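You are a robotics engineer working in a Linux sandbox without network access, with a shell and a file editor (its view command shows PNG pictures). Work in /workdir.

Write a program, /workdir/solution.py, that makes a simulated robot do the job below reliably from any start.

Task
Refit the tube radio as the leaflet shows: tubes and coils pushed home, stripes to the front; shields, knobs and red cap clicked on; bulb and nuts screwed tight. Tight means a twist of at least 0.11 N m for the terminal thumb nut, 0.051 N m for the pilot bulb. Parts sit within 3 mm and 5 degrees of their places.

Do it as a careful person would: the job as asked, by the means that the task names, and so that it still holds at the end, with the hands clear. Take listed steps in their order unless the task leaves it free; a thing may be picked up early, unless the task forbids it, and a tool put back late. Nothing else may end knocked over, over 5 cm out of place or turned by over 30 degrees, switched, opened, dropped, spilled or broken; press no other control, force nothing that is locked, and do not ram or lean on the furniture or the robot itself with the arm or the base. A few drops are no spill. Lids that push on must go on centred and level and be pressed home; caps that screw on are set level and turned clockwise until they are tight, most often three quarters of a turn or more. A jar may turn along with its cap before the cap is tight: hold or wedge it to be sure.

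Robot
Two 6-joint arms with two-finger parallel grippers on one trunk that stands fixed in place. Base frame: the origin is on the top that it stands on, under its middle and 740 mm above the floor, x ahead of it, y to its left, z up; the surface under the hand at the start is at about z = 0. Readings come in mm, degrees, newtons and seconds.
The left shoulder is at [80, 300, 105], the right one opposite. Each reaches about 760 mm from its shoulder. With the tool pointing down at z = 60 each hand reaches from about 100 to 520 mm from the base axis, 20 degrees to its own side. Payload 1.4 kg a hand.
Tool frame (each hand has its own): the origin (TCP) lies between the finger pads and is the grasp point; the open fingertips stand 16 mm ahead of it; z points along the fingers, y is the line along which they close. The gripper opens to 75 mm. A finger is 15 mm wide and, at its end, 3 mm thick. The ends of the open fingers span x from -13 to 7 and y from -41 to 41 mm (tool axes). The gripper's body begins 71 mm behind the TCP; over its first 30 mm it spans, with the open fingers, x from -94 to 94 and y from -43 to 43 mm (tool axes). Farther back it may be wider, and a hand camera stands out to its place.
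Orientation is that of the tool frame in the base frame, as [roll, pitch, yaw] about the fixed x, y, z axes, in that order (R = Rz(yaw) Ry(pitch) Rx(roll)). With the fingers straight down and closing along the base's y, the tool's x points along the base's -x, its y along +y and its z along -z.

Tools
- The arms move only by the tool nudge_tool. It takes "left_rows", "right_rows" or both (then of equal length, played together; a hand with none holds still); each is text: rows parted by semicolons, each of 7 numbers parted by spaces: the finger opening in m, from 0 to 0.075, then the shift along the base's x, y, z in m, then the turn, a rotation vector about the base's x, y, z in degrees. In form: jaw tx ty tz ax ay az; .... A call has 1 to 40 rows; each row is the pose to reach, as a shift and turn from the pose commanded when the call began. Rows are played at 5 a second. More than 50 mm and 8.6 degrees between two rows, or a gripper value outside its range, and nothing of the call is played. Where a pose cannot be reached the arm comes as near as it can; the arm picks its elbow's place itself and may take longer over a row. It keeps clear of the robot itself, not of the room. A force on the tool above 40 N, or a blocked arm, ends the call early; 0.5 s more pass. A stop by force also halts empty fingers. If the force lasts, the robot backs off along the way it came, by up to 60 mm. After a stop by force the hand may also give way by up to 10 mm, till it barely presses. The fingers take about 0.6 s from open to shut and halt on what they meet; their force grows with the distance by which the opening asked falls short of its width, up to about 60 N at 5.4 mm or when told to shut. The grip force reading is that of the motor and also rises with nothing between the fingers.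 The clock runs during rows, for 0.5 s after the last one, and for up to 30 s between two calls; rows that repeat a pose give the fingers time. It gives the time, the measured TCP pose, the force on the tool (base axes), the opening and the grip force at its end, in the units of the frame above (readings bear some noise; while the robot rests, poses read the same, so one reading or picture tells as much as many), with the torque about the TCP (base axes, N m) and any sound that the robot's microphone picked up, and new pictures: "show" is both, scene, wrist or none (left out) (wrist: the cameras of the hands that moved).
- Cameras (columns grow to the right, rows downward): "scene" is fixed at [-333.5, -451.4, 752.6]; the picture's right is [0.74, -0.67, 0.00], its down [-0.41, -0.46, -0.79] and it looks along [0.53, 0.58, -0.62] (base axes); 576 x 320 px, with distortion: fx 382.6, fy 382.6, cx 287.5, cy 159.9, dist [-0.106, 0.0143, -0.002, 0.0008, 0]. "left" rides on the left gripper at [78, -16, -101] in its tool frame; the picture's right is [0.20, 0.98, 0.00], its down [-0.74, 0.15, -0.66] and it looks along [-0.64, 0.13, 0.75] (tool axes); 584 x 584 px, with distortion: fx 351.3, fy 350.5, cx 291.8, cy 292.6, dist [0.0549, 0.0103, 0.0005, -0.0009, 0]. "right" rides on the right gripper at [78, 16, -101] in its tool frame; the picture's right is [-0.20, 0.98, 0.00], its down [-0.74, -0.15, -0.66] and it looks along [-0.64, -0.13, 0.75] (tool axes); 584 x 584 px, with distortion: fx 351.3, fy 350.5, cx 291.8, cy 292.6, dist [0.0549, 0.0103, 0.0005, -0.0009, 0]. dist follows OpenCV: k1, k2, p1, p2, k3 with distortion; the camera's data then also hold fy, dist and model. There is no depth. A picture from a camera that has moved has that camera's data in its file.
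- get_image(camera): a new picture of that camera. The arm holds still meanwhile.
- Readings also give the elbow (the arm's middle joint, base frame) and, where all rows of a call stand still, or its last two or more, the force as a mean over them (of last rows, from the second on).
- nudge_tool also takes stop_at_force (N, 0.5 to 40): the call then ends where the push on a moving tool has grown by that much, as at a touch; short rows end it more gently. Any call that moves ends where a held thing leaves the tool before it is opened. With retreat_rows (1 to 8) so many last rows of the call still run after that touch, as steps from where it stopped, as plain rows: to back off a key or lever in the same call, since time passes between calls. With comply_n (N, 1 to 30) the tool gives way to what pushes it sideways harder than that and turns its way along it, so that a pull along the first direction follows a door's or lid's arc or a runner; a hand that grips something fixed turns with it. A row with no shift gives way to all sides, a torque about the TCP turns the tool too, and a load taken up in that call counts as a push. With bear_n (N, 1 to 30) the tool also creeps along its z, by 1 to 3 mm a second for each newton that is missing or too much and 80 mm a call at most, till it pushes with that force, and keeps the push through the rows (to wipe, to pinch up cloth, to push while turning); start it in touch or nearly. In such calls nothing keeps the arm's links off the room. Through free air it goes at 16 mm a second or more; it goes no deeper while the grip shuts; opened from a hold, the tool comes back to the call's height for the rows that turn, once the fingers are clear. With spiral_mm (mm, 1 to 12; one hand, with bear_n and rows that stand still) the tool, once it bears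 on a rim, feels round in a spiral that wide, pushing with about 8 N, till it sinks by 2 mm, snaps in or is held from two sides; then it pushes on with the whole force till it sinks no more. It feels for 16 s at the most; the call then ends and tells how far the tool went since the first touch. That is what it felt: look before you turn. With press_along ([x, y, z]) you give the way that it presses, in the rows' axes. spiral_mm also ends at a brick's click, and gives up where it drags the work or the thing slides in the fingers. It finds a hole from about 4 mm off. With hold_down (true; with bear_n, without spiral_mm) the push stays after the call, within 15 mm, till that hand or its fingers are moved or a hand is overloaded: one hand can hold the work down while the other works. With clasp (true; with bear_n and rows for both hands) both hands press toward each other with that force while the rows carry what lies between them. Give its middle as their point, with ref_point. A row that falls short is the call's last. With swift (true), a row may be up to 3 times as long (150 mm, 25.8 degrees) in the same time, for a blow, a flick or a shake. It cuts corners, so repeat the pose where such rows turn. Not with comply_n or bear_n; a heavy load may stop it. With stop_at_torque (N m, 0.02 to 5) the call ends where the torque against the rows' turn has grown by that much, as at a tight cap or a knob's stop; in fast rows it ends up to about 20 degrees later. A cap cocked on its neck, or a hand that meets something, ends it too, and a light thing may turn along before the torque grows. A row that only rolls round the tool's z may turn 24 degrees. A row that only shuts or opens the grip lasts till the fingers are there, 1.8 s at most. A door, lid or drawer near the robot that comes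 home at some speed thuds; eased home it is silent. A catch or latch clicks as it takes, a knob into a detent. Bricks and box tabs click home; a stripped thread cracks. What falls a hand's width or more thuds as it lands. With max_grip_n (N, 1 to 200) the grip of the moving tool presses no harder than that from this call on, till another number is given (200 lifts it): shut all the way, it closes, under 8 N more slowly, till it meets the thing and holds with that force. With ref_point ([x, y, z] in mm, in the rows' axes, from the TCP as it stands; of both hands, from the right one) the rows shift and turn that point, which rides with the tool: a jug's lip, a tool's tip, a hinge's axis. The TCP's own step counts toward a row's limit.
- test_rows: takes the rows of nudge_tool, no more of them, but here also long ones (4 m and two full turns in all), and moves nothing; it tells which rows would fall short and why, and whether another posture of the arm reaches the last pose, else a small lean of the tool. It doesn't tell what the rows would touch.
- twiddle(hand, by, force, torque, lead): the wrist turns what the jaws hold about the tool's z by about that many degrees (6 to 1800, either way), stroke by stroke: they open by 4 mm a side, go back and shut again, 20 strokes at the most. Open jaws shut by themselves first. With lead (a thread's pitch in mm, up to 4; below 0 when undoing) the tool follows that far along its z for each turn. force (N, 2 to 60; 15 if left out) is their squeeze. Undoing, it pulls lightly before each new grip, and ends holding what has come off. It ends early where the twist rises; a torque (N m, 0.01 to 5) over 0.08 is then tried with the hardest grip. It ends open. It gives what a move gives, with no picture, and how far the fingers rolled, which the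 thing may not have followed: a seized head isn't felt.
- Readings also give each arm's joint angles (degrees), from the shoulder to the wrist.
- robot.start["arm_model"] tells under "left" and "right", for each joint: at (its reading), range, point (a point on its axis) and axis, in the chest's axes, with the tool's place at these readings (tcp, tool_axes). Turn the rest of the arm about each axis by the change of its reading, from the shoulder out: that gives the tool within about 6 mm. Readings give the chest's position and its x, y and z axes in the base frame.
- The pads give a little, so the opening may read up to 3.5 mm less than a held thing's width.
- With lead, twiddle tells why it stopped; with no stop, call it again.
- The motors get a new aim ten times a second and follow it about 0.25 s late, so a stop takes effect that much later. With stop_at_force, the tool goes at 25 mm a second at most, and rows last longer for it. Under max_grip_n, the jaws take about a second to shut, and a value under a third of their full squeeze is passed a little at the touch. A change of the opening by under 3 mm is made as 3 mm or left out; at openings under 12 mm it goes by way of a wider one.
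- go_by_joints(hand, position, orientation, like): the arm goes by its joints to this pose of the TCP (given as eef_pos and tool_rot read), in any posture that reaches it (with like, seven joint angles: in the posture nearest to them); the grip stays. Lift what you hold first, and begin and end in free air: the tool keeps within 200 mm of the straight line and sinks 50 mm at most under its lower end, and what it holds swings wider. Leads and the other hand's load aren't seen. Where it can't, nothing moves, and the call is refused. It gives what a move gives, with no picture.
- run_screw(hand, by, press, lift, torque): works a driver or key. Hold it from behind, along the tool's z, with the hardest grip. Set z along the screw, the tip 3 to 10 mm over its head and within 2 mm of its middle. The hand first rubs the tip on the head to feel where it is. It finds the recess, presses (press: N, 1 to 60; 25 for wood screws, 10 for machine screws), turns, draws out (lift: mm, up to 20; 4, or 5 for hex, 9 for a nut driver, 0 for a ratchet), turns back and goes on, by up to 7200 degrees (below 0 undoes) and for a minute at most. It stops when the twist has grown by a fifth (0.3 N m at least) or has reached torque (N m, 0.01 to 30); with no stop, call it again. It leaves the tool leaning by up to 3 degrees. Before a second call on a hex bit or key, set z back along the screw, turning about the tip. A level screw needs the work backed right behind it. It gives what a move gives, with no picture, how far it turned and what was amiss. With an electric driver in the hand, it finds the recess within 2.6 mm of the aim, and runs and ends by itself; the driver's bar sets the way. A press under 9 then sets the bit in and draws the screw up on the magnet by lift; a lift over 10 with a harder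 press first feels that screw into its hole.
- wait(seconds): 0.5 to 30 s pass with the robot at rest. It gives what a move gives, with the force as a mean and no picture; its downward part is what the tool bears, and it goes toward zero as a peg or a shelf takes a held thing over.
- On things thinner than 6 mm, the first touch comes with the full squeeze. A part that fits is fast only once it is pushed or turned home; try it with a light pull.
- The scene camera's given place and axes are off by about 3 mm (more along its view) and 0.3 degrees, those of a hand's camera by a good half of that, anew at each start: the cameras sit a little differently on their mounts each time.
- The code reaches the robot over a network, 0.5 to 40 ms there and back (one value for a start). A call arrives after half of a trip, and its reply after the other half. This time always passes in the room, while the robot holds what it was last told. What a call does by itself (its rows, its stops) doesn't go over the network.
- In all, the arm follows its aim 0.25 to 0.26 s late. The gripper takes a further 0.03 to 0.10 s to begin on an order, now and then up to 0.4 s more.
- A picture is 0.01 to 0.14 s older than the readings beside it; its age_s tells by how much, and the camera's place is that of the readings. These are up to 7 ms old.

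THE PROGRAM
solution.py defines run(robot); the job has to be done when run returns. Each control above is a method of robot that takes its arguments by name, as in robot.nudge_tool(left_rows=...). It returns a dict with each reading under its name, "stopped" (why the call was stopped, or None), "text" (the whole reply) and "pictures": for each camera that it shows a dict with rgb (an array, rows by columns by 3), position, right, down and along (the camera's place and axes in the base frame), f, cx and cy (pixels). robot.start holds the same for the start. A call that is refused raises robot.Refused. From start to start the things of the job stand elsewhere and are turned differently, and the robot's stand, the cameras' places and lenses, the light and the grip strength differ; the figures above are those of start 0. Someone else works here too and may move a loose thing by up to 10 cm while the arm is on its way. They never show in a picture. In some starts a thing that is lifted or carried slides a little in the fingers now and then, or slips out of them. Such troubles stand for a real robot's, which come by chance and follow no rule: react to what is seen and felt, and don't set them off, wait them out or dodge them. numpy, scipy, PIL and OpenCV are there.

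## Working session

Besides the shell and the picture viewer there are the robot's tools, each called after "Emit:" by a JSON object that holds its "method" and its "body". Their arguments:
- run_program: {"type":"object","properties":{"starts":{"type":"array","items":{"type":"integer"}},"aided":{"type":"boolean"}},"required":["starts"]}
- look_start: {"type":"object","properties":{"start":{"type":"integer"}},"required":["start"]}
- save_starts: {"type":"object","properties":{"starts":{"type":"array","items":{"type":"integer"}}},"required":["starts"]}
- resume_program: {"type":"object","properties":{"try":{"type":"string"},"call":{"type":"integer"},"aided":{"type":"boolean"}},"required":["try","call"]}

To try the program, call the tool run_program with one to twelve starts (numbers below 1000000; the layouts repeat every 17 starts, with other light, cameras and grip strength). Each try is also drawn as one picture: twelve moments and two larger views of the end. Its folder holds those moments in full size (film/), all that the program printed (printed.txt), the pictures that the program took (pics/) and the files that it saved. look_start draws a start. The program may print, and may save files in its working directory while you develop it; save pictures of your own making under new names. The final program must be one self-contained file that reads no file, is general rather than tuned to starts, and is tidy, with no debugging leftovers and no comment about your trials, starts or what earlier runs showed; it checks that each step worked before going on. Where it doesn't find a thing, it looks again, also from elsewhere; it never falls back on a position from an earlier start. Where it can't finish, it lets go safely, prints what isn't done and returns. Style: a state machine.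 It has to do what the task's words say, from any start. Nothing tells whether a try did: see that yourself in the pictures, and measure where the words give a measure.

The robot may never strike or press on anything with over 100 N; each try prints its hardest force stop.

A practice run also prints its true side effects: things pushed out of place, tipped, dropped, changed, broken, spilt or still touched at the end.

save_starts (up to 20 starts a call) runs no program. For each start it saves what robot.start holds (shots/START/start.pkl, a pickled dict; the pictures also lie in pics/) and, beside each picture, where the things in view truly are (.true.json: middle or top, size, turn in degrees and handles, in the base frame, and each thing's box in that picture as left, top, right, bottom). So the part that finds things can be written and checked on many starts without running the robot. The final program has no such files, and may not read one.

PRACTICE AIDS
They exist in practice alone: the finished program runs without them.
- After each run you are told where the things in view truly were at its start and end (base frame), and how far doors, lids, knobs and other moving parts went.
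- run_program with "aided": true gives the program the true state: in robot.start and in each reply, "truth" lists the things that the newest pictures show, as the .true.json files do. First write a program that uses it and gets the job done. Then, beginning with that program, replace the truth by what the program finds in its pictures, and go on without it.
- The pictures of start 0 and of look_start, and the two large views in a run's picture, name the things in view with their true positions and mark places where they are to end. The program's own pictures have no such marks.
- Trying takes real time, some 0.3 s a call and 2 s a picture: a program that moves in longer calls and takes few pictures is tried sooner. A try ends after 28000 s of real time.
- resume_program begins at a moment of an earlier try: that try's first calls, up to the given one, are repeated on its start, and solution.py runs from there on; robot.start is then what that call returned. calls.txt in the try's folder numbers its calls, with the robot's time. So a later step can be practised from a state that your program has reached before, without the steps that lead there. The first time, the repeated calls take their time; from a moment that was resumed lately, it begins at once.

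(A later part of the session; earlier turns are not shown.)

```bash
cd /workdir && cat src/60_arm* src/65_bench* src/70_planning*
```

```text
# -------------------------------------------------------------------------------------- arms

class Trouble(Exception):
    """A step did not work out."""


def eased(count):
    """Shares of a move, row by row, for a move of so many rows at full speed."""
    speeds = np.r_[0.35, 0.7, np.ones(max(0, int(np.ceil(count - 2.3)))), 0.75, 0.4, 0.1, 0]
    speeds = speeds if count > 1 else np.array([0.6, 0.4])
    return np.cumsum(speeds) / speeds.sum()


class Arm:
    """Moves one hand in true coordinates and keeps track of the pose that was commanded."""
    BACKLASH = 0.11
    RAISED = np.array([-20.0, -4, -8, 0])  # shoulder, elbow, wrist and lean, clear of the table
    DETOURS = np.pad([(-7, 0), (0, -10), (-15, 0), (-5, -20), (-28, 3), (-12, -32)], ((0, 0), (1, 3)))

    def __init__(self, robot, hand):
        self.robot, self.hand = robot, hand
        self.side = np.sign(SHOULDER[hand][1])
        self.swing = 0.0
        self.note(robot.start)
        self.aim, self.jaw = self.read_pose, min(self.width, 75.0)
        camera = camera_pose(robot.start['pictures'][hand])
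        self.model = Calibration(hand, inverse(self.read_pose) @ camera)
        self.trim, self.gains = np.zeros(3), np.ones(3)
        self.load, self.parked = np.zeros((0, 4)), self.raised(self.joints)

    def note(self, reply):
        def reading(name):
            return np.array(reply[f'{self.hand}_{name}'])
        self.reply = reply
        axes = Rotation.from_euler('xyz', reading('tool_rot'), degrees=True).as_matrix()
        self.read_pose = pose(reading('eef_pos'), axes)
        self.force, self.torque = reading('ft_force'), reading('ft_torque')
        self.width = float(reading('width'))
        self.joints = backward(self.hand, self.read_pose)
        self.joints[0] += np.clip(self.swing - self.joints[0], -self.BACKLASH, self.BACKLASH)
        self.swing = self.joints[0]

    @property
    def tool(self):
        return self.model.tool(self.joints)

    # What the arm would touch.

    def spheres(self, joints, jaw, load):
        tool, links = self.model.links(joints)
        hand = moved_spheres(tool, np.r_[hand_spheres(self.hand, round(jaw)), load])
        limbs = [moved_spheres(links[i], spheres) for i, spheres in LINK_SPHERES.items()]
        return hand, np.concatenate(limbs, -2), links[1]

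    def room(self, joints, blocks, jaw, load=np.zeros((0, 4))):
        """Clearance from the blocks and the arm's own upper link, and height over the table."""
        hand, limbs, upper = self.spheres(joints, jaw, load)
        local = (hand[..., :3] - upper[..., None, :3, 3]) @ upper[..., :3, :3]
        local[..., 2] -= np.clip(local[..., 2], 0, LINKS[1, 2])
        own = (length(local) - hand[..., 3]).min(-1) - 40
        spheres = np.concatenate([hand, limbs], -2)
        return np.minimum(clearance(spheres, blocks), own), (spheres[..., 2] - spheres[..., 3]).min(-1)

    def blocks(self):
        """The room that the arm takes when it is parked."""
        limbs = self.spheres(self.parked, self.width, self.load)[1]
        return [Block(self.model.tool(self.parked), (-100, -62, -215), (102, 62, 16)),
                *(column(pose(sphere[:3]), sphere[3], -sphere[3], sphere[3]) for sphere in limbs)]

    def raised(self, joints):
        return np.r_[joints[0], self.RAISED, joints[5]]

    def route(self, goal, blocks):
        """A short way through the air to the goal, as joint waypoints."""
        ends = np.array([self.joints, goal])
        jaw = self.width if len(self.load) else max(self.jaw, self.width)
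        gaps = np.minimum(*self.room(ends, blocks, jaw, self.load))
        tips = forward(self.hand, ends)[:, :3, 3]

        def free(joints):
            away = length(forward(self.hand, joints)[:, None, :3, 3] - tips)
            needed = np.minimum(np.min(gaps - 2 + 0.1 * away, 1), 16)
            return np.minimum(*self.room(joints, blocks, jaw, self.load)) >= needed

        @lru_cache(None)
        def passable(a, b):
            count = 3 + int(np.max(np.abs(nodes[a] - nodes[b]) / [2, 2, 2, 3, 3, 6]))
            return free(np.linspace(nodes[a], nodes[b], count)).all()

        scatter = np.random.default_rng(0).normal((0, -12, -5, 0, 0, 0), (10, 14, 16, 20, 12, 15), (120, 6))
        nodes = np.r_[ends, [self.raised(end) for end in ends],
                      (np.r_[self.DETOURS, scatter][:, None] + ends).reshape(-1, 6)]
        nodes[2:] = np.clip(nodes[2:], JOINT_LOW, JOINT_HIGH)
        nodes = nodes[free(nodes)][:60]
        costs = np.max(np.abs(nodes[:, None] - nodes) * [1, 1.5, 1.5, 1, 1, 0.6], -1)
        costs += length(nodes[:, None] - nodes) / 4 + 10
        while True:
            before = dijkstra(costs, indices=0, return_predecessors=True)[1]
            if before[1] < 0:
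                raise Trouble('there is no free way for the arm')
            way = [1]
            while way[0]:
                way.insert(0, before[way[0]])
            blocked = next((leg for leg in zip(way, way[1:]) if not passable(*leg)), None)
            if blocked is None:
                return nodes[way[1:]]
            costs[blocked] = np.inf

    # Moves.

    def send(self, aims, **options):
        """Play commanded poses; False if the robot stopped on the way."""
        for first in range(0, len(aims), 40):
            batch = np.array(aims[first:first + 40])
            rows = twist_between(self.aim, batch) / [1000, 1000, 1000, 1, 1, 1]
            text = ';'.join(' '.join(f'{v:.5f}' for v in (self.jaw / 1000, *row)) for row in rows)
            self.note(self.robot.nudge_tool(**{self.hand + '_rows': text}, **options))
            self.aim = self.read_pose if self.reply['stopped'] else batch[-1]
            if self.reply['stopped']:
                return False
        return True

    def play(self, aims, **options):
        if not self.send(aims, **options):
            raise Trouble(self.reply['stopped'])

    def travel(self, goal, blocks):
        """Go through free air to these joint angles."""
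        limits = (40, 8.4) if len(self.load) else (50, 13)
        aims, here = [], backward(self.hand, self.aim)
        for end in self.route(goal, blocks):
            path = np.linspace(here, end, 40)
            poses = forward(self.hand, path)
            steps = length(twist_between(poses[:-1], poses[1:]).reshape(-1, 2, 3))
            rows = np.r_[0, np.cumsum(np.max(steps / limits, -1) + 1e-9)]
            shares = np.interp(eased(rows[-1]), rows / rows[-1], np.linspace(0, 1, 40))
            aims += list(forward(self.hand, here + np.outer(shares, end - here)))
            here = end
        self.trim = np.zeros(3)
        self.play(aims, swift=not len(self.load))

    def aim_for(self, tool, force=(0, 0, 0), point=None):
        """The command under which the soft arm stands at this pose and exerts this force."""
        joints = self.model.joints(shifted(tool, self.trim))
        if not np.isfinite(joints).all():
            raise Trouble('the pose is out of reach')
        point = tool[:3, 3] if point is None else point
        return forward(self.hand, joints + joint_torques(self.hand, joints, force, point) / STIFFNESS)

    def glide(self, tool, speed=60, force=(0, 0, 0), point=None, **options):
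        """A straight move, at most speed mm a second."""
        twist = twist_between(self.aim, self.aim_for(tool, force, point))
        count = int(max(length(twist[:3]) * 5 / speed, length(twist[3:]) / 4)) + 2
        shares = np.sin(np.linspace(0, np.pi / 2, count + 1)[1:]) ** 2
        return self.send([twisted(self.aim, twist * share) for share in shares], **options)

    def settle(self, tool, point=(0, 0, 0), within=0.6, tries=5):
        """Work against the joints' friction till a point that rides on the hand is in place."""
        for attempt in range(tries + 1):
            miss = placed(tool, point) - placed(self.tool, point)
            if length(miss * [1, 1, 0.5]) < within or attempt == tries:
                return length(miss)
            self.trim = np.clip(self.trim + 0.6 * miss, -8, 8)
            self.glide(tool)

    def set_jaw(self, opening, **options):
        self.jaw = float(np.clip(opening, 0, 75))
        self.send([self.aim] * 2, **options)

    # Looking.

    def look(self):
        self.send([self.aim], show='wrist')
        return View(self.reply['pictures'][self.hand], self.model, self.joints, self.width, self.gains)

    def outlooks(self, target, distances, ray=(0, -0.28, 1)):
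        """Joint angles that put the target on a ray of the camera, and the camera's places."""
        pitch, lean, roll = np.mgrid[-66:11:11, -48:49:12, -108:109:18].reshape(3, -1)
        swing = rot(2, heading(target - SHOULDER[self.hand]))
        axes = swing @ rot(1, pitch) @ rot(0, lean) @ rot(2, roll) @ FINGERS_DOWN
        seen = placed(self.model.mount(), np.outer(distances, unit(np.array(ray, float))))
        tools = np.concatenate([pose(target - axes @ point, axes) for point in seen])
        joints = self.model.joints(tools)
        good = joint_room(joints) > 1
        return joints[good], (tools[good] @ self.model.mount())[:, :3, 3]
# --------------------------------------------------------------------------------- the bench

class Bench:
    """What is known about the things on the table, and the moves that serve to find it out."""

    def __init__(self, robot):
        self.arms = [Arm(robot, hand) for hand in SHOULDER]
        self.chassis, self.parts = None, []
        self.fixtures, self.walls, self.unexplored, self.sweep = [], [], [], []

    def blocks(self, arm=None, without=None):
        feet = [placed(each.model.foot(each.model.values), SHOULDER[each.hand]) * (1, 1, 0)
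                for each in self.arms]
        blocks = foot_blocks(pose(feet[0])) + foot_blocks(pose(feet[1])) + mast_blocks(pose(np.mean(feet, 0))) + self.fixtures + self.walls + self.unexplored
        blocks += [part.block() for part in self.parts if part is not without]
        return blocks + [block for other in self.arms if arm not in (None, other) for block in other.blocks()]

    def park(self, arm):
        if np.abs(arm.joints - arm.parked).max() > 5:
            arm.travel(arm.parked, self.blocks(arm))

    def measure_table(self, margin):
        """Keep the arms over the table, and park them as far outward as it allows."""
        for view in self.sweep:
            view.place()
        self.walls = table_walls(self.sweep, margin)
        for arm in self.arms:
            postures = np.array([arm.raised([arm.side * swing, 0, 0, 0, 0, 0]) for swing in range(0, 61, 5)])
            arm.parked = postures[max(0, np.sum(arm.room(postures, self.walls, 75)[0] > 18) - 1)]

    def go(self, arm, joints, without=None):
        """Move one arm through the air, with the other out of its way."""
        for other in self.arms:
            if other is not arm:
                self.park(other)
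        arm.travel(np.asarray(joints, float), self.blocks(arm, without))

    def find_radio(self):
        for arm in self.arms:
            arm.travel(arm.joints - (0, 14, 4, 0, 0, 0), self.blocks(arm))
            self.park(arm)
        views = self.sweep
        for posture in ((-22, 9, -7), (-30, 6, -7), (-26, 14, -20)):
            for arm in self.arms:
                for swing in (25, -17, -60):
                    self.go(arm, (arm.side * swing, *posture, 0, 0))
                    views.append(arm.look())
                arm.gains = white_balance([view.rgb for view in views[-3:]])
                for view in views[-3:]:
                    view.classify(arm.gains)
            self.chassis = find_chassis(views)
            if self.chassis is not None:
                leaflet = self.chassis @ pose((183, 10, -PLATE_HEIGHT), rot(1, 20))
                self.fixtures = [*chassis_blocks(self.chassis), Block(leaflet, (0, -235, 0), (100, 235, 300))]
                self.unexplored = [Block(pose(), (-200, -1100, 0), (900, 1100, 100)),
                                   Block(pose(), (480, -1100, 0), (900, 1100, 180)),
                                   Block(self.chassis, (-600, 190, 0), (600, 1400, 75)),
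                                   Block(self.chassis, (-600, -1400, 0), (600, -190, 75))]
                self.measure_table(-130)
                return
        raise Trouble('the radio is not to be seen')

    def calibrate(self, arm, wanted=12):
        """Look at the plate from the postures that tell most about the arm."""
        outlooks = [arm.outlooks(placed(self.chassis, (10, y, 0)), (200, 270)) for y in (-70, 0, 70)]
        joints, eyes = joined(outlooks)
        joints = np.random.default_rng(0).permutation(joints[eyes[:, 2] > 190])[:2000]
        joints = joints[arm.room(joints, self.blocks(arm), arm.width)[0] > 18][:300]
        for _ in range(2 * wanted):
            if len(arm.model.sightings) >= wanted or not len(joints):
                break
            gain = np.linalg.slogdet(arm.model.doubt(joints))[1]
            if not arm.model.sightings:
                gain = -(arm.model.tool(joints) @ arm.model.mount())[:, 2, 2] * 5
            best = joints[np.argmax(gain - np.abs(joints - arm.joints).max(1) / 150)]
            joints = joints[length(joints - best) > 25]
            self.go(arm, best)
            learn_from_plate(arm.look(), self.chassis, self.fixtures[1:])
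        if len(arm.model.sightings) < 4:
            raise Trouble(f'the {arm.hand} camera cannot make out the plate')
        if all(each.model.sightings for each in self.arms):
            self.measure_table(25)

    def overview(self, arm):
        """Pictures from above of all the table within an arm's reach."""
        for radius, swings in ((460, (-45, -17, 12, 40, 68)), (230, (90, 45, 0, -45, -85))):
            for swing in swings:
                target = SHOULDER[arm.hand] * (1, 1, 0) + ring(radius, 0, swing * arm.side)
                joints, eyes = arm.outlooks(target, (290, 340))
                free = arm.room(joints, self.blocks(arm), arm.width)[0] > 20
                costs = angle_between(unit(eyes - target), UP) + np.abs(joints - arm.joints).max(1) / 8
                if free.any() and clearance(np.r_[target, 0][None], self.walls) > -100:
                    self.go(arm, joints[free][np.argmin(costs[free])])
                    yield arm.look()
# ---------------------------------------------------------------------------------- planning
# A hold is the pose of the tool in a part's frame. Costs are tables over arm, spin about the
# part's axis and hold; they are infinite where the hand cannot be.

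PITCHES = np.r_[-150:-90:20, -90:-60:15, -60:61:6, 75:91:15, 110:171:20]
REGRIP = 7.0  # the cost of setting a part down and taking it anew


@lru_cache(None)
def holds(kind):
    axes = rot(1, -PITCHES) @ FINGERS_DOWN
    return SPINS[:, None] @ np.concatenate([pose(height * UP - depth * axes[..., 2], axes)
                                            for height, depth in kind.grips])


def hovering(tool, top):
    """The tool lifted till its fingers are clear of a part's top."""
    return shifted(tool, np.maximum(top - tool[..., 2, 3] + 30, 32)[..., None] * UP)


def shortfall(value, wanted, scale):
    return (np.maximum(wanted - value, 0) / scale) ** 2


def access_costs(arm, tools, top, opening, blocks):
    """The cost of coming straight down to each tool pose."""
    spheres = hand_spheres(arm.hand, round(opening))
    height = (tools[..., 2, :3] @ spheres[:, :3].T - spheres[:, 3]).min(-1) + tools[..., 2, 3]
    slant = np.abs(tools[..., 2, 1])
    costs = np.where((height > 0.5) & (slant < 0.45), shortfall(height, 3, 2) + 25 * slant ** 2, np.inf)
    for stage in (hovering(tools, top), tools):
        open_ = np.isfinite(costs)
        joints = arm.model.joints(stage[open_])
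        margin, room = joint_room(joints), np.zeros(len(joints))
        room[margin > 2] = arm.room(joints[margin > 2], blocks, opening)[0]
        costs[open_] += np.where(room > 1.5, shortfall(margin, 12, 7) + shortfall(room, 11, 4), np.inf)
    return costs


def fastening_costs(kind, hold):
    """Screws need the tool in line; a push is steadiest with the wrist right over the part."""
    if kind.twist:
        return np.where(angle_between(hold[..., :3, 2], -UP) < 5, 0, np.inf)
    lever = length((hold @ (-44, 0, -200, 1))[..., :2])
    if kind.pins:
        blind = np.abs(wrapped(heading(-hold @ (78, 0, -101, 1))))
        return (lever / 50) ** 2 + np.minimum(shortfall(-blind, -35, 12), 2 * REGRIP)
    return (lever / 55) ** 2


class Planner:
    """Finds the next move of a part: to its socket, or to a place where a new grip helps."""

    def __init__(self, bench, part, home):
        self.bench, self.part, self.kind, self.home = bench, part, part.kind, home
        self.holds = holds(self.kind)
        self.blocks = {arm: bench.blocks(arm, part) for arm in bench.arms}

    def costs(self, frame, rise=0.0):
        top = self.kind.extent(frame)[1] + rise
        shallow = np.repeat(np.arange(len(self.kind.grips)), len(PITCHES)) / 4
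        return np.array([access_costs(arm, frame @ self.holds, top, self.kind.opening, blocks)
                         for arm, blocks in self.blocks.items()], np.float32) + np.float32(shallow)

    def turns(self, costs):
        """The costs for each turn of a striped part about its axis; others need only the best."""
        if self.kind.stripe:
            return np.array([np.roll(costs, -turn, 1) for turn in range(len(SPINS))])
        return costs.min(1, keepdims=True)[None]

    def stations(self):
        """Free places on the table, each with the ways in which the part may rest there."""
        spots = np.mgrid[60:520:20, -640:641:20, 25:26].reshape(3, -1).T.astype(float)
        room = clearance(np.insert(spots, 3, 0, 1)[:, None], self.bench.blocks(None, self.part), 100.0)
        reach = [length((spots - shoulder)[:, :2]) for shoulder in SHOULDER.values()]
        awkward = [np.abs(distance - 330) / 8 for distance in (*reach, np.max(reach, 0))]
        upright, lying, _ = self.kind.rests
        rests = [upright] if self.kind is not BULB else []
        if self.part.frame[2, 2] < 0.7:
            rests += list(SPINS[::4] @ lying)
        for unease in awkward * 3:
            best = np.argmax(room - unease - 1000 * (room < self.kind.height / 2 + 15))
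            if room[best] >= self.kind.height / 2 + 15:
                yield from (pose(spots[best] * [1, 1, 0]) @ rest for rest in rests)
                room[length(spots - spots[best]) < 110] = 0

    def next_move(self):
        """The cost, the arm, its hold, the part's next frame and whether that is the socket."""
        kind = self.kind
        taking = self.costs(self.part.frame)
        fastening = fastening_costs(kind, self.holds)
        if self.part.in_socket:
            arm, spin, hold = np.unravel_index(np.argmin(taking + fastening), taking.shape)
            return ((taking + fastening).min(), self.bench.arms[arm], self.holds[spin, hold],
                    self.part.frame, True)
        frames, tables = [self.home], [self.costs(self.home, max(0, kind.clear - 35))]
        if not kind.pins:
            fastening = np.minimum(fastening, REGRIP + np.min(self.costs(self.home) + fastening))
        ahead = self.turns(tables[0] + fastening)[0]
        target, turn = np.zeros((2, *ahead.shape), int)
        if np.min(taking + ahead) > np.min(taking) + np.min(ahead) + REGRIP * (1 + (kind is BULB)):
            frames += self.stations()
            tables += [self.costs(frame) for frame in frames[1:]]
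        for index in list(range(1, len(frames))) * 3:
            there = self.turns(tables[index])
            through = there + REGRIP + (there + ahead).min((1, 2, 3), keepdims=True)
            better = through.min(0) < ahead
            target[better], turn[better] = index, through.argmin(0)[better]
            ahead = np.minimum(ahead, through.min(0))
        total = taking + ahead
        arm, spin, hold = np.unravel_index(np.argmin(total), total.shape)
        index, turn = (table[arm, spin % table.shape[1], hold] for table in (target, turn))
        if not kind.stripe:
            turn = np.argmin(tables[index][arm, :, hold]) - spin
        return (total.min(), self.bench.arms[arm], self.holds[spin, hold],
                frames[index] @ SPINS[turn], index == 0)
```

```bash
cd /workdir && cat dev/build.py dev/hook.py dev/aid.py dev/ex11.py dev/fake.py dev/dat.py dev/t6.py dev/t9.py dev/mech.py dev/ex8.py dev/ex9.py; ls runs
```

```text
import glob,sys
src='\n\n'.join(open(f).read() for f in sorted(glob.glob('/workdir/src/*.py')))
open('/workdir/dev/sol.py','w').write(src)
if len(sys.argv)>1:
    extra=[] if sys.argv[1]=='final' else sys.argv[1:]
    open('/workdir/solution.py','w').write(src+''.join('\n\n'+open('/workdir/dev/'+e+'.py').read() for e in extra))
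import pickle, time, os
np.set_printoptions(precision=1, suppress=True, linewidth=170)
cv2.setNumThreads(0)
F = open('log.txt', 'w'); PICS = open('views.pkl', 'wb'); TR = {}; TAG = ['']; NV = [0]
def pr(*a): print(*a, file=F, flush=True)
_look = Arm.look
def look(a):
    v = _look(a); r = a.reply; p = dict(r['pictures'][a.hand]); v.truth = r.get('truth') or []
    for t in v.truth: TR[t['name'], tuple(t['centre'])] = t
    p['png'] = cv2.imencode('.png', p.pop('rgb'))[1]
    pickle.dump(dict(tag=TAG[0], hand=a.hand, joints=a.joints.copy(), width=a.width, pic=p, truth=v.truth, mount=a.model.given_mount, values=a.model.values, gains=a.gains, clock=r['clock']), PICS); PICS.flush()
    v.number = NV[0]; NV[0] += 1
    return v
Arm.look = look
K = {k.name: k for k, _ in STEPS}; K['terminal thumb nut'] = NUT; K['red bulb cap'] = CAP
def tframe(t, W):
    k = K[t['name']]; c = np.array(t['centre'])
    if t['tilt'] < 45: return W@pose((c[0], c[1], t['foot_top_z'][0]+k.pins), rot(2, t['yaw']+90))
    return W@pose((c[0], c[1], 0), rot(2, t['yaw']+(90 if k.pins else 180)))@k.rests[1]
def true_bench(robot, run):
    b = Bench(robot); C, M, _ = pickle.load(open(f'/workdir/runs/{run}/cal.pkl', 'rb')); T = pickle.load(open('/workdir/dev/LAY.pkl', 'rb'))[int(run.split('start')[1]) % 17]
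    c = [t['centre'] for t in T if t['name'] == 'radio chassis'][0]; W = C@inverse(pose((c[0]+2, c[1], 50))); b.chassis = C
    for a in b.arms: a.model.values, a.model.covariance = M[a.hand]; a.parked = a.raised([a.side*60, 0, 0, 0, 0, 0])
    b.fixtures = chassis_blocks(C)+[Block(C@pose((185, 10, -50), rot(1, 20)), (0, -235, 0), (100, 235, 300)), column(C@pose((305, -560, -50)), 70, 0, 170), column(C@pose((290, 600, -50)), 70, 0, 190)]
    b.walls = [Block(C, (-200, 700, -500), (2000, 2000, 1500))]
    for t in T:
        if 'holder' in t['name']: h = np.array(t['size'])/2; b.fixtures.append(Block(W@pose(t['centre'], rot(2, t['yaw'])), -h, h))
    b.parts = [Part(K[t['name']], tframe(t, W)) for t in T if t['name'] in K]
    return b
def run(robot):
    b = Bench(robot); TAG[0] = 'sweep'; b.find_radio(); pr(b.chassis[:3, 3])
    for a in b.arms[::-1]:
        pr([w.frame[:2, 3]-np.sign(w.frame[:2, 3])*w.half[:2] for w in b.walls], [x.parked[0] for x in b.arms])
        TAG[0] = 'plate'; b.calibrate(a); pr(a.hand, len(a.model.sightings), NV, a.model.values)
    pr([w.frame[:2, 3]-np.sign(w.frame[:2, 3])*w.half[:2] for w in b.walls], [x.parked[0] for x in b.arms])
    for a in b.arms:
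        TAG[0] = 'survey'; list(b.overview(a))
    pickle.dump((b.chassis, {a.hand: (a.model.values, a.model.covariance) for a in b.arms}, list(TR.values())), open('cal.pkl', 'wb'))
import pickle,sys,runpy,time,os,numpy as np
from scipy.spatial.transform import Rotation as Ro
sys.path.insert(0,'/workdir/dev');import lay
class Fake:
    class Refused(Exception): pass
    def __init__(s,n):
        s.start=pickle.load(open(f'/workdir/shots/{n}/start.pkl','rb'));s.start['truth']=lay.things(n);s.r=dict(s.start);s.r['stopped']=None
    def nudge_tool(s,**k):
        r=s.r=dict(s.r)
        for h in ('left','right'):
            if h+'_rows' in k:
                a=np.array([[float(v) for v in x.split()] for x in k[h+'_rows'].split(';')]);m=3 if k.get('swift') else 1
                b=np.r_[a[:1]*0,a];R=Ro.from_rotvec(b[:,4:],degrees=True)
                assert len(a)<=40 and np.linalg.norm(np.diff(b[:,1:4],axis=0),axis=1).max()<.05*m and np.degrees((R[1:]*R[:-1].inv()).magnitude().max())<8.6*m
                r[h+'_eef_pos']=np.array(r[h+'_eef_pos'])+a[-1,1:4]*1000;r[h+'_tool_rot']=(R[-1]*Ro.from_euler('xyz',r[h+'_tool_rot'],degrees=True)).as_euler('xyz',degrees=True);r[h+'_width']=a[-1,0]*1000;r['clock']+=.5+.2*len(a)
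        return r
if __name__=='__main__':
    os.makedirs('/tmp/f',exist_ok=True);os.chdir('/tmp/f');t=time.time();runpy.run_path('/workdir/solution.py')['run'](Fake(int(sys.argv[1])));print('cpu',time.time()-t)
import pickle,glob,cv2,numpy as np
def load(run):
    D,T=pickle.load(open(glob.glob(f'/workdir/runs/{run}/data.pkl')[0],'rb'))
    for d in D: d['pic']['rgb']=cv2.imdecode(d['pic'].pop('png'),1)
    return D,T
def mont(ims,cols,sc=1,name='m'):
    ims=[cv2.resize(np.ascontiguousarray(i[...,::-1]),None,fx=sc,fy=sc,interpolation=cv2.INTER_AREA if sc<1 else cv2.INTER_CUBIC) for i in ims];H=max(i.shape[0] for i in ims);W=max(i.shape[1] for i in ims)
    ims=[np.pad(i,((0,H-i.shape[0]+1),(0,W-i.shape[1]+1),(0,0))) for i in ims]
    while len(ims)%cols: ims.append(ims[0]*0)
    cv2.imwrite(f'/workdir/pics/{name}.png',np.vstack([np.hstack(ims[i:i+cols]) for i in range(0,len(ims),cols)]))
def views(run,rgb=True):
    f=open(glob.glob(f'/workdir/runs/{run}/views.pkl')[0],'rb');D=[]
    try:
        while 1: D.append(pickle.load(f))
    except (EOFError,pickle.UnpicklingError): pass
    if rgb:
        for d in D: d['pic']['rgb']=cv2.imdecode(d['pic'].pop('png'),1)
    return D
from sol import *
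from dat import *
import os,time,sys
np.set_printoptions(precision=1,suppress=True,linewidth=190)
def loadv(run,final=True,keep=None):
    D=views(run,False);M={}
    V=[]
    for i,d in enumerate(D):
        if keep and not keep(i,d): continue
        h=d['hand'];last=[x for x in D if x['hand']==h][-1];m=Calibration(h,d['mount']);m.values=(last if final else d)['values']
        d['pic']['rgb']=cv2.imdecode(d['pic'].pop('png'),1)
        v=View(d['pic'],m,d['joints'],d['width'],last['gains']);v.tag=d['tag'];v.truth=d['truth'];v.gains=last['gains'];v.number=i;v.clock=d['clock'];V.append(v)
    return V
def mosaic(V,step=2.5,x=(-250,800),y=(-1100,1100),z=0):
    X,Y=np.mgrid[x[1]:x[0]:-step,y[1]:y[0]:-step];P=np.dstack([X,Y,X*0+z]);out=np.zeros(X.shape+(3,),np.uint8);best=np.full(X.shape,1e9)
    for v in V:
        p=v.project(P);d=length(P-v.eye)/v.eye[2];ok=(v.classes_at(p)>0)&(d<best)
        out[ok]=np.clip(cv2.remap(v.rgb,np.float32(p),None,1)*v.gains,0,255)[ok];best[ok]=d[ok]
    return out
LAY=pickle.load(open('/workdir/dev/LAY.pkl','rb'))
def world(run):
    C=pickle.load(open(f'/workdir/runs/{run}/cal.pkl','rb'))[0];T=LAY[int(run.split('start')[1])%17];c=[t['centre'] for t in T if t['name']=='radio chassis'][0]
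    return C,T,C@inverse(pose((c[0]+2,c[1],50)))
def poly(im,v,P,col=(0,255,255),closed=True): cv2.polylines(im,[np.int32(v.project(P)*16)],closed,col,1,cv2.LINE_AA,4)
K={k.name:k for k,_ in STEPS};K['terminal thumb nut']=NUT;K['red bulb cap']=CAP
RUNS=['014_start18','014_start19','014_start22','014_start25','015_start40','015_start44','015_start46','015_start47','015_start48','015_start49','015_start50']
def tframes(t,W):
    k=K[t['name']];c=np.array(t['centre'])
    if t['tilt']<45: return [W@pose((c[0],c[1],t['foot_top_z'][0]+k.pins),rot(2,t['yaw']+90))]
    return [W@pose((c[0],c[1],0),rot(2,t['yaw']+a))@k.rests[1] for a in ((90,270) if k.pins else (180,))]
def eye(F,v): return placed(inverse(F),v.eye)
def cont(k): return lambda F,v:k.contour(eye(F,v))
def seeing(V,k,F,far=420,blocks=()):
    P=placed(F,np.concatenate([ring(k.radius,z,np.arange(0,360,60)) for z in (2,k.height)]))
    return sorted([v for v in V if (v.classes_at(v.project(P))>0).all() and length(v.eye-F[:3,3])<far and in_sight(P,v.eye,blocks).all()],key=lambda v:length(v.eye-F[:3,3]))
def crop(v,k,F,size=220,draw=True,c=None,zoom=1.25):
    m=placed(F,k.middle);p=v.project(m);s=size/(np.hypot(k.radius*2,k.height)*zoom*351/((m-v.eye)@v.camera[:3,2]))
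    A=np.array([[-s,0,size/2+s*p[0]],[0,-s,size/2+s*p[1]]]);im=cv2.warpAffine((255*(v.rgb*v.gains/255).clip(0,1)**.8).astype(np.uint8),A,(size,size),flags=cv2.INTER_CUBIC)
    if draw:
        for q in v.project(placed(F,(c or cont(k))(F,v)[0]))@A[:,:2].T+A[:,2]: cv2.circle(im,tuple(np.int32(q*16).tolist()),10,(0,255,255),-1,cv2.LINE_AA,4)
    return im
def profile(v,k,F,size=430,draw=True):
    e=eye(F,v);a=heading(e)+90;H=max(k.height+k.pins,2*k.radius)+8;s=size/H
    Z,R=np.mgrid[0:size,0:int((2*k.radius+10)*s)];z=k.height+4-Z/s;r=R/s-k.radius-5
    im=cv2.remap((255*(v.rgb/255)**.7).astype(np.uint8),np.float32(v.project(placed(F,ring(r,z,a)))),None,cv2.INTER_CUBIC)
    for q in range(-10,int(k.height)+4,10 if H>45 else 5): y=int((k.height+4-q)*s);im[y:y+1,::8]=(255,255,0);cv2.putText(im,str(q),(0,y-1),0,.35,(255,255,0))
    for q in range(-20,21,10 if H>45 else 5):
        x=int((q+k.radius+5)*s)
        if x>=0: im[::8,x:x+1]=(255,255,0)
    if draw:
        P=cont(k)(F,v)[0];n=ring(1,0,a-90);P=e+(P-e)*(-(e@n)/((P-e)@n))[:,None]
        for p in P: cv2.circle(im,(int((p@ring(1,0,a)+k.radius+5)*s*16),int((k.height+4-p[2])*s*16)),12,(0,255,255),-1,cv2.LINE_AA,4)
    return im
from t6 import *
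def box(im,b,col,st=3.5):
    P=placed(b.frame,np.array([[1,1,-1],[1,-1,-1],[-1,-1,-1],[-1,1,-1]])*b.half);cv2.polylines(im,[np.int32(np.c_[(Y0-P[:,1])/st,(800-P[:,0])/st]*16)],True,col,1,cv2.LINE_AA,4)
ims=[]
for run in [RUNS[int(i)] for i in sys.argv[2:]]:
    C,T,W=world(run);V=loadv(run);t=[time.time()];walls=table_walls(V[:6],25);L=find_leaflet(V,C);t.append(time.time());H=find_holders(V,walls);t.append(time.time())
    B=chassis_blocks(C)+L+H+mast_blocks(W)+foot_blocks(W@pose((60,300,0)))+foot_blocks(W@pose((60,-300,0)))
    S=sorted(sightings(set(K.values()),V,table_grid(walls,4),[(h,'wood') for h in H],B),key=lambda x:-x[0]);t.append(time.time())
    want=[k for k,_ in STEPS];P=[];o=[]
    for s,p in S:
        if p.kind in want and all(min(q.block().distance(p.middle),p.block().distance(q.middle))>3 for q in P):
            want.remove(p.kind);P.append(p)
            Fs=[F for x in T if K.get(x['name']) is p.kind for F in tframes(x,W)]
            e=min([(length(placed(F,p.kind.middle)-p.middle)+angle_between(F[:3,2],p.frame[:3,2])/3) for F in Fs],default=-1)
            o.append(f'{p.kind.name[:3]}{p.kind.name.split()[1][0]} {s:.2f}'+(f' !!{e:.0f}' if e>6 else ''))
    Cl=find_clutter(V,walls,B+[p.block() for p in P]);t.append(time.time())
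    print(run,np.diff(t),[h.half[:2]*2 for h in H],[k.name for k in want],'|'.join(o),flush=True)
    Y0=C[1,3]+740;m=mosaic(V,3.5,(-80,800),(Y0-1480,Y0))
    for b in B: box(m,b,(255,255,0))
    for b in Cl: box(m,b,(255,0,255))
    for p in P: cv2.circle(m,(int((Y0-p.middle[1])/3.5),int((800-p.middle[0])/3.5)),7,(0,255,255),1)
    ims.append(m)
mont(ims,3,name=sys.argv[1])
import pickle
np.set_printoptions(precision=1, suppress=True, linewidth=170)
F = open('log.txt', 'w'); LOG = []
def pr(*a): print(*a, file=F, flush=True)
STD = ('left', 'right', 'chest', 'clock', 'text', 'truth', 'pictures')
def rep(A, tag, ref=None):
    T = A.tool
    pr(tag, A.reply['clock'], T[:3, 3] if ref is None else twist_between(ref, T), 'F', A.force, A.torque.tolist(), 'w', A.width, A.reply[A.hand+'_grip_force'], {k: v for k, v in A.reply.items() if not k.startswith(STD) and v} or '')
def pic(A): LOG.append((A.hand, None, A.reply, A.robot.get_image(camera=A.hand))); pr('pic', len(LOG)-1); pickle.dump(LOG, open('log.pkl', 'wb'))
def tl(p, yaw, tilt): return pose(p, rot(2, yaw) @ rot(1, -tilt) @ FINGERS_DOWN)
def go(A, T):
    a = A.model.joints(T); a0 = backward(A.hand, A.aim); n = 2
    if joint_room(a) < -2: pr('LIMIT', a)
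    while True:
        P = forward(A.hand, a0+(a-a0)*(np.sin(np.linspace(0, np.pi/2, n+1))**2)[:, None]); d = twist_between(P[:-1], P[1:])
        if length(d[:, :3]).max() < 48 and length(d[:, 3:]).max() < 8.4: break
        n += 1
    A.trim = np.zeros(3); A.send(list(P[1:]))
def arms(robot, s=1):
    out = []
    for h in SHOULDER:
        A = Arm(robot, h); A.model.given_mount, A.model.values, A.model.covariance = pickle.load(open('/workdir/dev/CAL.pkl', 'rb'))[s, h]; out.append(A)
    return out
def pick(A, T, jaw, up, lift=None):
    A.jaw = jaw; go(A, shifted(T, [0, 0, up])); pic(A); A.glide(T); A.settle(T); pic(A); G = A.tool; A.set_jaw(0); rep(A, 'grip', T); pic(A); A.glide(shifted(T, [0, 0, lift or up])); pic(A)
    return G
def press(A, T, above, forces):
    S = shifted(T, [0, 0, above]); A.glide(S, 40); A.settle(S); rep(A, 'over', T); pic(A)
    for f in forces:
        z = A.tool[2, 3]-T[2, 3]; A.glide(shifted(T, [0, 0, z]), 20, (0, 0, -f)); rep(A, f'press {f}', T)
    A.glide(A.tool); rep(A, 'relax', T); pic(A)
def leave(A, jaw, up):
    A.set_jaw(jaw); pic(A); A.glide(shifted(A.tool, [0, 0, up])); A.aim = A.read_pose; pic(A)
def tru(A, name):
    pic(A)
    for t in LOG[-1][3].get('truth', []) or []:
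        if name in t['name']: pr('   TRUE', t['name'], t['centre'], t['yaw'], t['tilt'], t['foot_top_z'], {k: v for k, v in t.items() if k not in ('name','centre','yaw','tilt','foot_top_z','size','box')} or '')
def lower(A, T, above, to, step=3):
    S = shifted(T, [0, 0, above]); A.glide(S, 40); A.settle(S); rep(A, 'over', T); pic(A)
    z = above
    while z > to:
        z = max(to, z-step); A.glide(shifted(T, [0, 0, z])); rep(A, f'down {z}', T)
        if A.tool[2, 3]-T[2, 3]-z > 3.5: break
def shove(A, T, forces):
    for f in forces:
        z = A.tool[2, 3]-T[2, 3]; A.glide(shifted(T, [0, 0, z]), 20, (0, 0, -f)); rep(A, f'press {f}', T)
    A.glide(A.tool); rep(A, 'relax', T)
def spun(T, a): return pose(T[:3, 3], rot(2, a) @ T[:3, :3])
def sweep(A, T, a0, a1, force=0, step=8, **o):
    n = int(abs(a1-a0)/step)+1
    return A.send([A.aim_for(spun(T, a), (0, 0, -force)) for a in np.linspace(a0, a1, n+1)[1:]], **o)
def screw(A, T, name, lo, hi, strokes, jaw, grip, a=0, part=40):
    for s in range(strokes):
        T = pose(np.r_[T[:2, 3], A.tool[2, 3]], T[:3, :3])
        while a > lo:
            b = max(lo, a-part); sweep(A, T, a, b, 3); a = b; rep(A, f'turn {a}', spun(T, a))
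            if A.torque[2] > 0.25: break
        tru(A, name)
        if A.torque[2] > 0.25 or s == strokes-1: break
        A.glide(spun(T, a)); A.set_jaw(jaw); sweep(A, T, a, hi); a = hi; A.settle(spun(T, a)); A.set_jaw(0, max_grip_n=grip); rep(A, 'regrip', spun(T, a))
PK = {}
def pecks(A, T, name, entry, n=30, r=2.0):
    S = shifted(T, [0, 0, entry+3]); A.glide(S, 40); A.settle(S); pic(A); out = PK[name] = []
    for i in range(n):
        d = ring(r*np.sqrt(i/n), 0, i*137.5)
        A.glide(shifted(S, d)); h = twist_between(T, A.tool); A.glide(shifted(S, d-[0, 0, 8])); b = twist_between(T, A.tool); out.append((d, h, b, A.force)); A.send([A.aim_for(shifted(S, d))])
    pickle.dump(PK, open('pk.pkl', 'wb'))
    best = min(out, key=lambda o: o[2][2]); P = shifted(T, best[2][:3]*[1, 1, 0])
    for i in range(6):
        S = shifted(P, [0, 0, entry+3]); A.glide(S); A.settle(S, within=.4); A.glide(shifted(S, [0, 0, -8])); rep(A, 'try', T)
        if A.tool[2, 3]-T[2, 3] < best[2][2]+1: break
    return P
def run(robot):
    L, R = arms(robot); C = np.array([275, 110, 50.])
    L.glide(shifted(L.tool, [-40, 0, 40])); go(L, tl([81, 487, 120], 83, 0))
    pick(L, tl([81, 487, 19], 83, 0), 40, 35, 100)
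    T = tl(C+[-70, 152, 5+19], -15, 0); go(L, shifted(T, [0, 0, 50])); T = pecks(L, T, 'nut', 13.5); L.glide(shifted(T, [0, 0, 4])); tru(L, 'nut')
    a = 0; A = L
    for s in range(16):
        T = pose(np.r_[T[:2, 3], A.tool[2, 3]], T[:3, :3])
        ok = sweep(A, T, a, -70, 3, stop_at_torque=0.2); a = -70 if ok else twist_between(T, A.tool)[5]; rep(A, f'turn {a}', spun(T, a)); pr(T[2, 3])
        if not ok: break
        A.set_jaw(34); T = shifted(T, [0, 0, -.5]); sweep(A, T, a, 120, step=20, swift=True); a = 120; A.settle(spun(T, a)); A.set_jaw(0, max_grip_n=15); rep(A, 'regrip', spun(T, a))
    tru(A, 'nut')
    for g in (8, 15, 25, 40, 60):
        A.set_jaw(34); sweep(A, T, a, 40, step=20, swift=True); a = 40; A.settle(spun(T, a)); A.set_jaw(0, max_grip_n=g); rep(A, f'regrip {g}', spun(T, a))
        for d in (2, 2, 2, 4, 10, 20):
            sweep(A, T, a, a-d, 3); a -= d; rep(A, f'turn {a}', spun(T, a))
        tru(A, 'nut')
    leave(L, 40, 60); go(L, tl([200, 330, 200], 0, 25))
    pr('KNOB'); go(R, tl([280, -182, 120], 90, 0)); pick(R, tl([280, -182, 19], 100, 0), 45, 35, 110)
    T = tl(C+[-70, -88, 3+19], 60, 0); go(R, shifted(T, [0, 0, 55])); T = pecks(R, T, 'knob', 13); shove(R, T, [6, 9, 12, 16, 20, 25, 30]); leave(R, 45, 70); tru(R, 'small')
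    pr('COIL'); pick(R, tl([358, -117, 68], -1, 10), 55, 50, 75)
    T = tl(C+[-4, -140, 48], 0, 10); go(R, shifted(T, [0, 0, 50])); T = pecks(R, T, 'coil', 13.5); shove(R, T, [6, 9, 12, 16, 20, 25, 30]); leave(R, 55, 60); tru(R, 'blue')
    go(R, tl([250, -250, 160], 0, 20))
    pr('SLIM'); L.set_jaw(50, max_grip_n=200); pick(L, tl([268, 405, 74], -27, 30), 50, 60, 120)
    T = tl(C+[-4, 70, 54], -20, 30); go(L, shifted(T, [0, 0, 90])); T = pecks(L, T, 'slim', 13.5); shove(L, T, [6, 9, 12, 16, 20, 25]); leave(L, 50, 90); tru(L, 'slim')
def tests(A, T, name, entry, foot):
    S = shifted(T, [0, 0, entry+4]); A.glide(S, 40); A.settle(S); pic(A)
    for m in ('A', 'C', 'B'):
        for i in range(5):
            d = ring(2.2, 0, i*72+10)
            A.glide(shifted(S, d+[0, 0, 6])); A.glide(shifted(S, d)); A.settle(shifted(S, d), within=1); D = shifted(T, d+[0, 0, entry-4]); A.glide(D); b = twist_between(T, A.tool)[:3]
            p = D[:3, 3]-[0, 0, foot]; zs = []; t0 = A.reply['clock']; aim = A.aim
            if m == 'B':
                A.send([A.aim]*2, bear_n=8, spiral_mm=4, press_along=[0, 0, -1]); zs = [twist_between(T, A.tool), {k: v for k, v in A.reply.items() if not k.startswith(STD) and v}]
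                A.send([shifted(A.aim, [0, 0, z]) for z in (8, 16, 24)]); A.aim = A.read_pose; A.trim = np.zeros(3); A.glide(S); A.settle(S)
            else:
                for r0, r1 in ((0, 2), (2, 4), (4, 6)):
                    rows = []
                    for k in range(18):
                        u = ring(r0+(r1-r0)*(k+1)/18, 0, k*40)
                        rows.append(A.aim_for(spun(shifted(D, u), (3*(-1)**(k//2)) if m == 'C' else 0), u*.15, p))
                    A.send(rows); zs.append(twist_between(T, A.tool)[:3])
                A.glide(D)
            pr(name, m, b, '->', *zs, round(A.reply['clock']-t0))
    A.glide(S); A.settle(S, within=.4); A.glide(shifted(T, [0, 0, entry-5])); pic(A)
def run(robot):
    L, R = arms(robot); C = np.array([275, 110, 50.])
    L.glide(shifted(L.tool, [-40, 0, 40])); go(L, tl([200, 330, 200], 0, 25))
    pr('KNOB'); go(R, tl([282, -182, 120], 90, 0)); pick(R, tl([280, -182, 19], 100, 0), 45, 35, 110)
    T = tl(C+[-70, -88, 3+19], 60, 0); go(R, shifted(T, [0, 0, 55])); tests(R, T, 'knob', 13, 19); shove(R, T, [6, 9, 12, 16, 20, 25]); leave(R, 45, 70); tru(R, 'small')
    go(R, tl([250, -250, 160], 0, 20))
    pr('SLIM'); pick(L, tl([268, 405, 74], -27, 30), 50, 60, 120)
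    T = tl(C+[-4, 70, 54], -20, 30); go(L, shifted(T, [0, 0, 90])); tests(L, T, 'slim', 13.5, 68); shove(L, T, [6, 9, 12, 16, 20, 25]); leave(L, 50, 90); tru(L, 'slim')
    pr('POWER'); pick(L, tl([334, 362, 82], -27, 30), 62, 80, 140)
    T = tl(C+[64, 130, 62], -20, 30); go(L, shifted(T, [0, 0, 110])); tests(L, T, 'power', 13.5, 76); shove(L, T, [6, 9, 12, 16, 20, 25, 30]); leave(L, 62, 90); tru(L, 'power')
002_start1
003_start1
004_start1
004_start10
005_start1
006_start1
007_start2
007_start26
007_start46
008_start1
009_start1
010_start1
011_start1
012_start5
013_start0
013_start11
013_start13
013_start15
013_start2
013_start3
013_start5
013_start6
013_start8
014_start17
014_start18
014_start19
014_start20
014_start21
014_start22
014_start23
014_start24
014_start25
015_start40
015_start43
015_start44
015_start45
015_start46
015_start47
015_start48
015_start49
015_start50
016_start18
```

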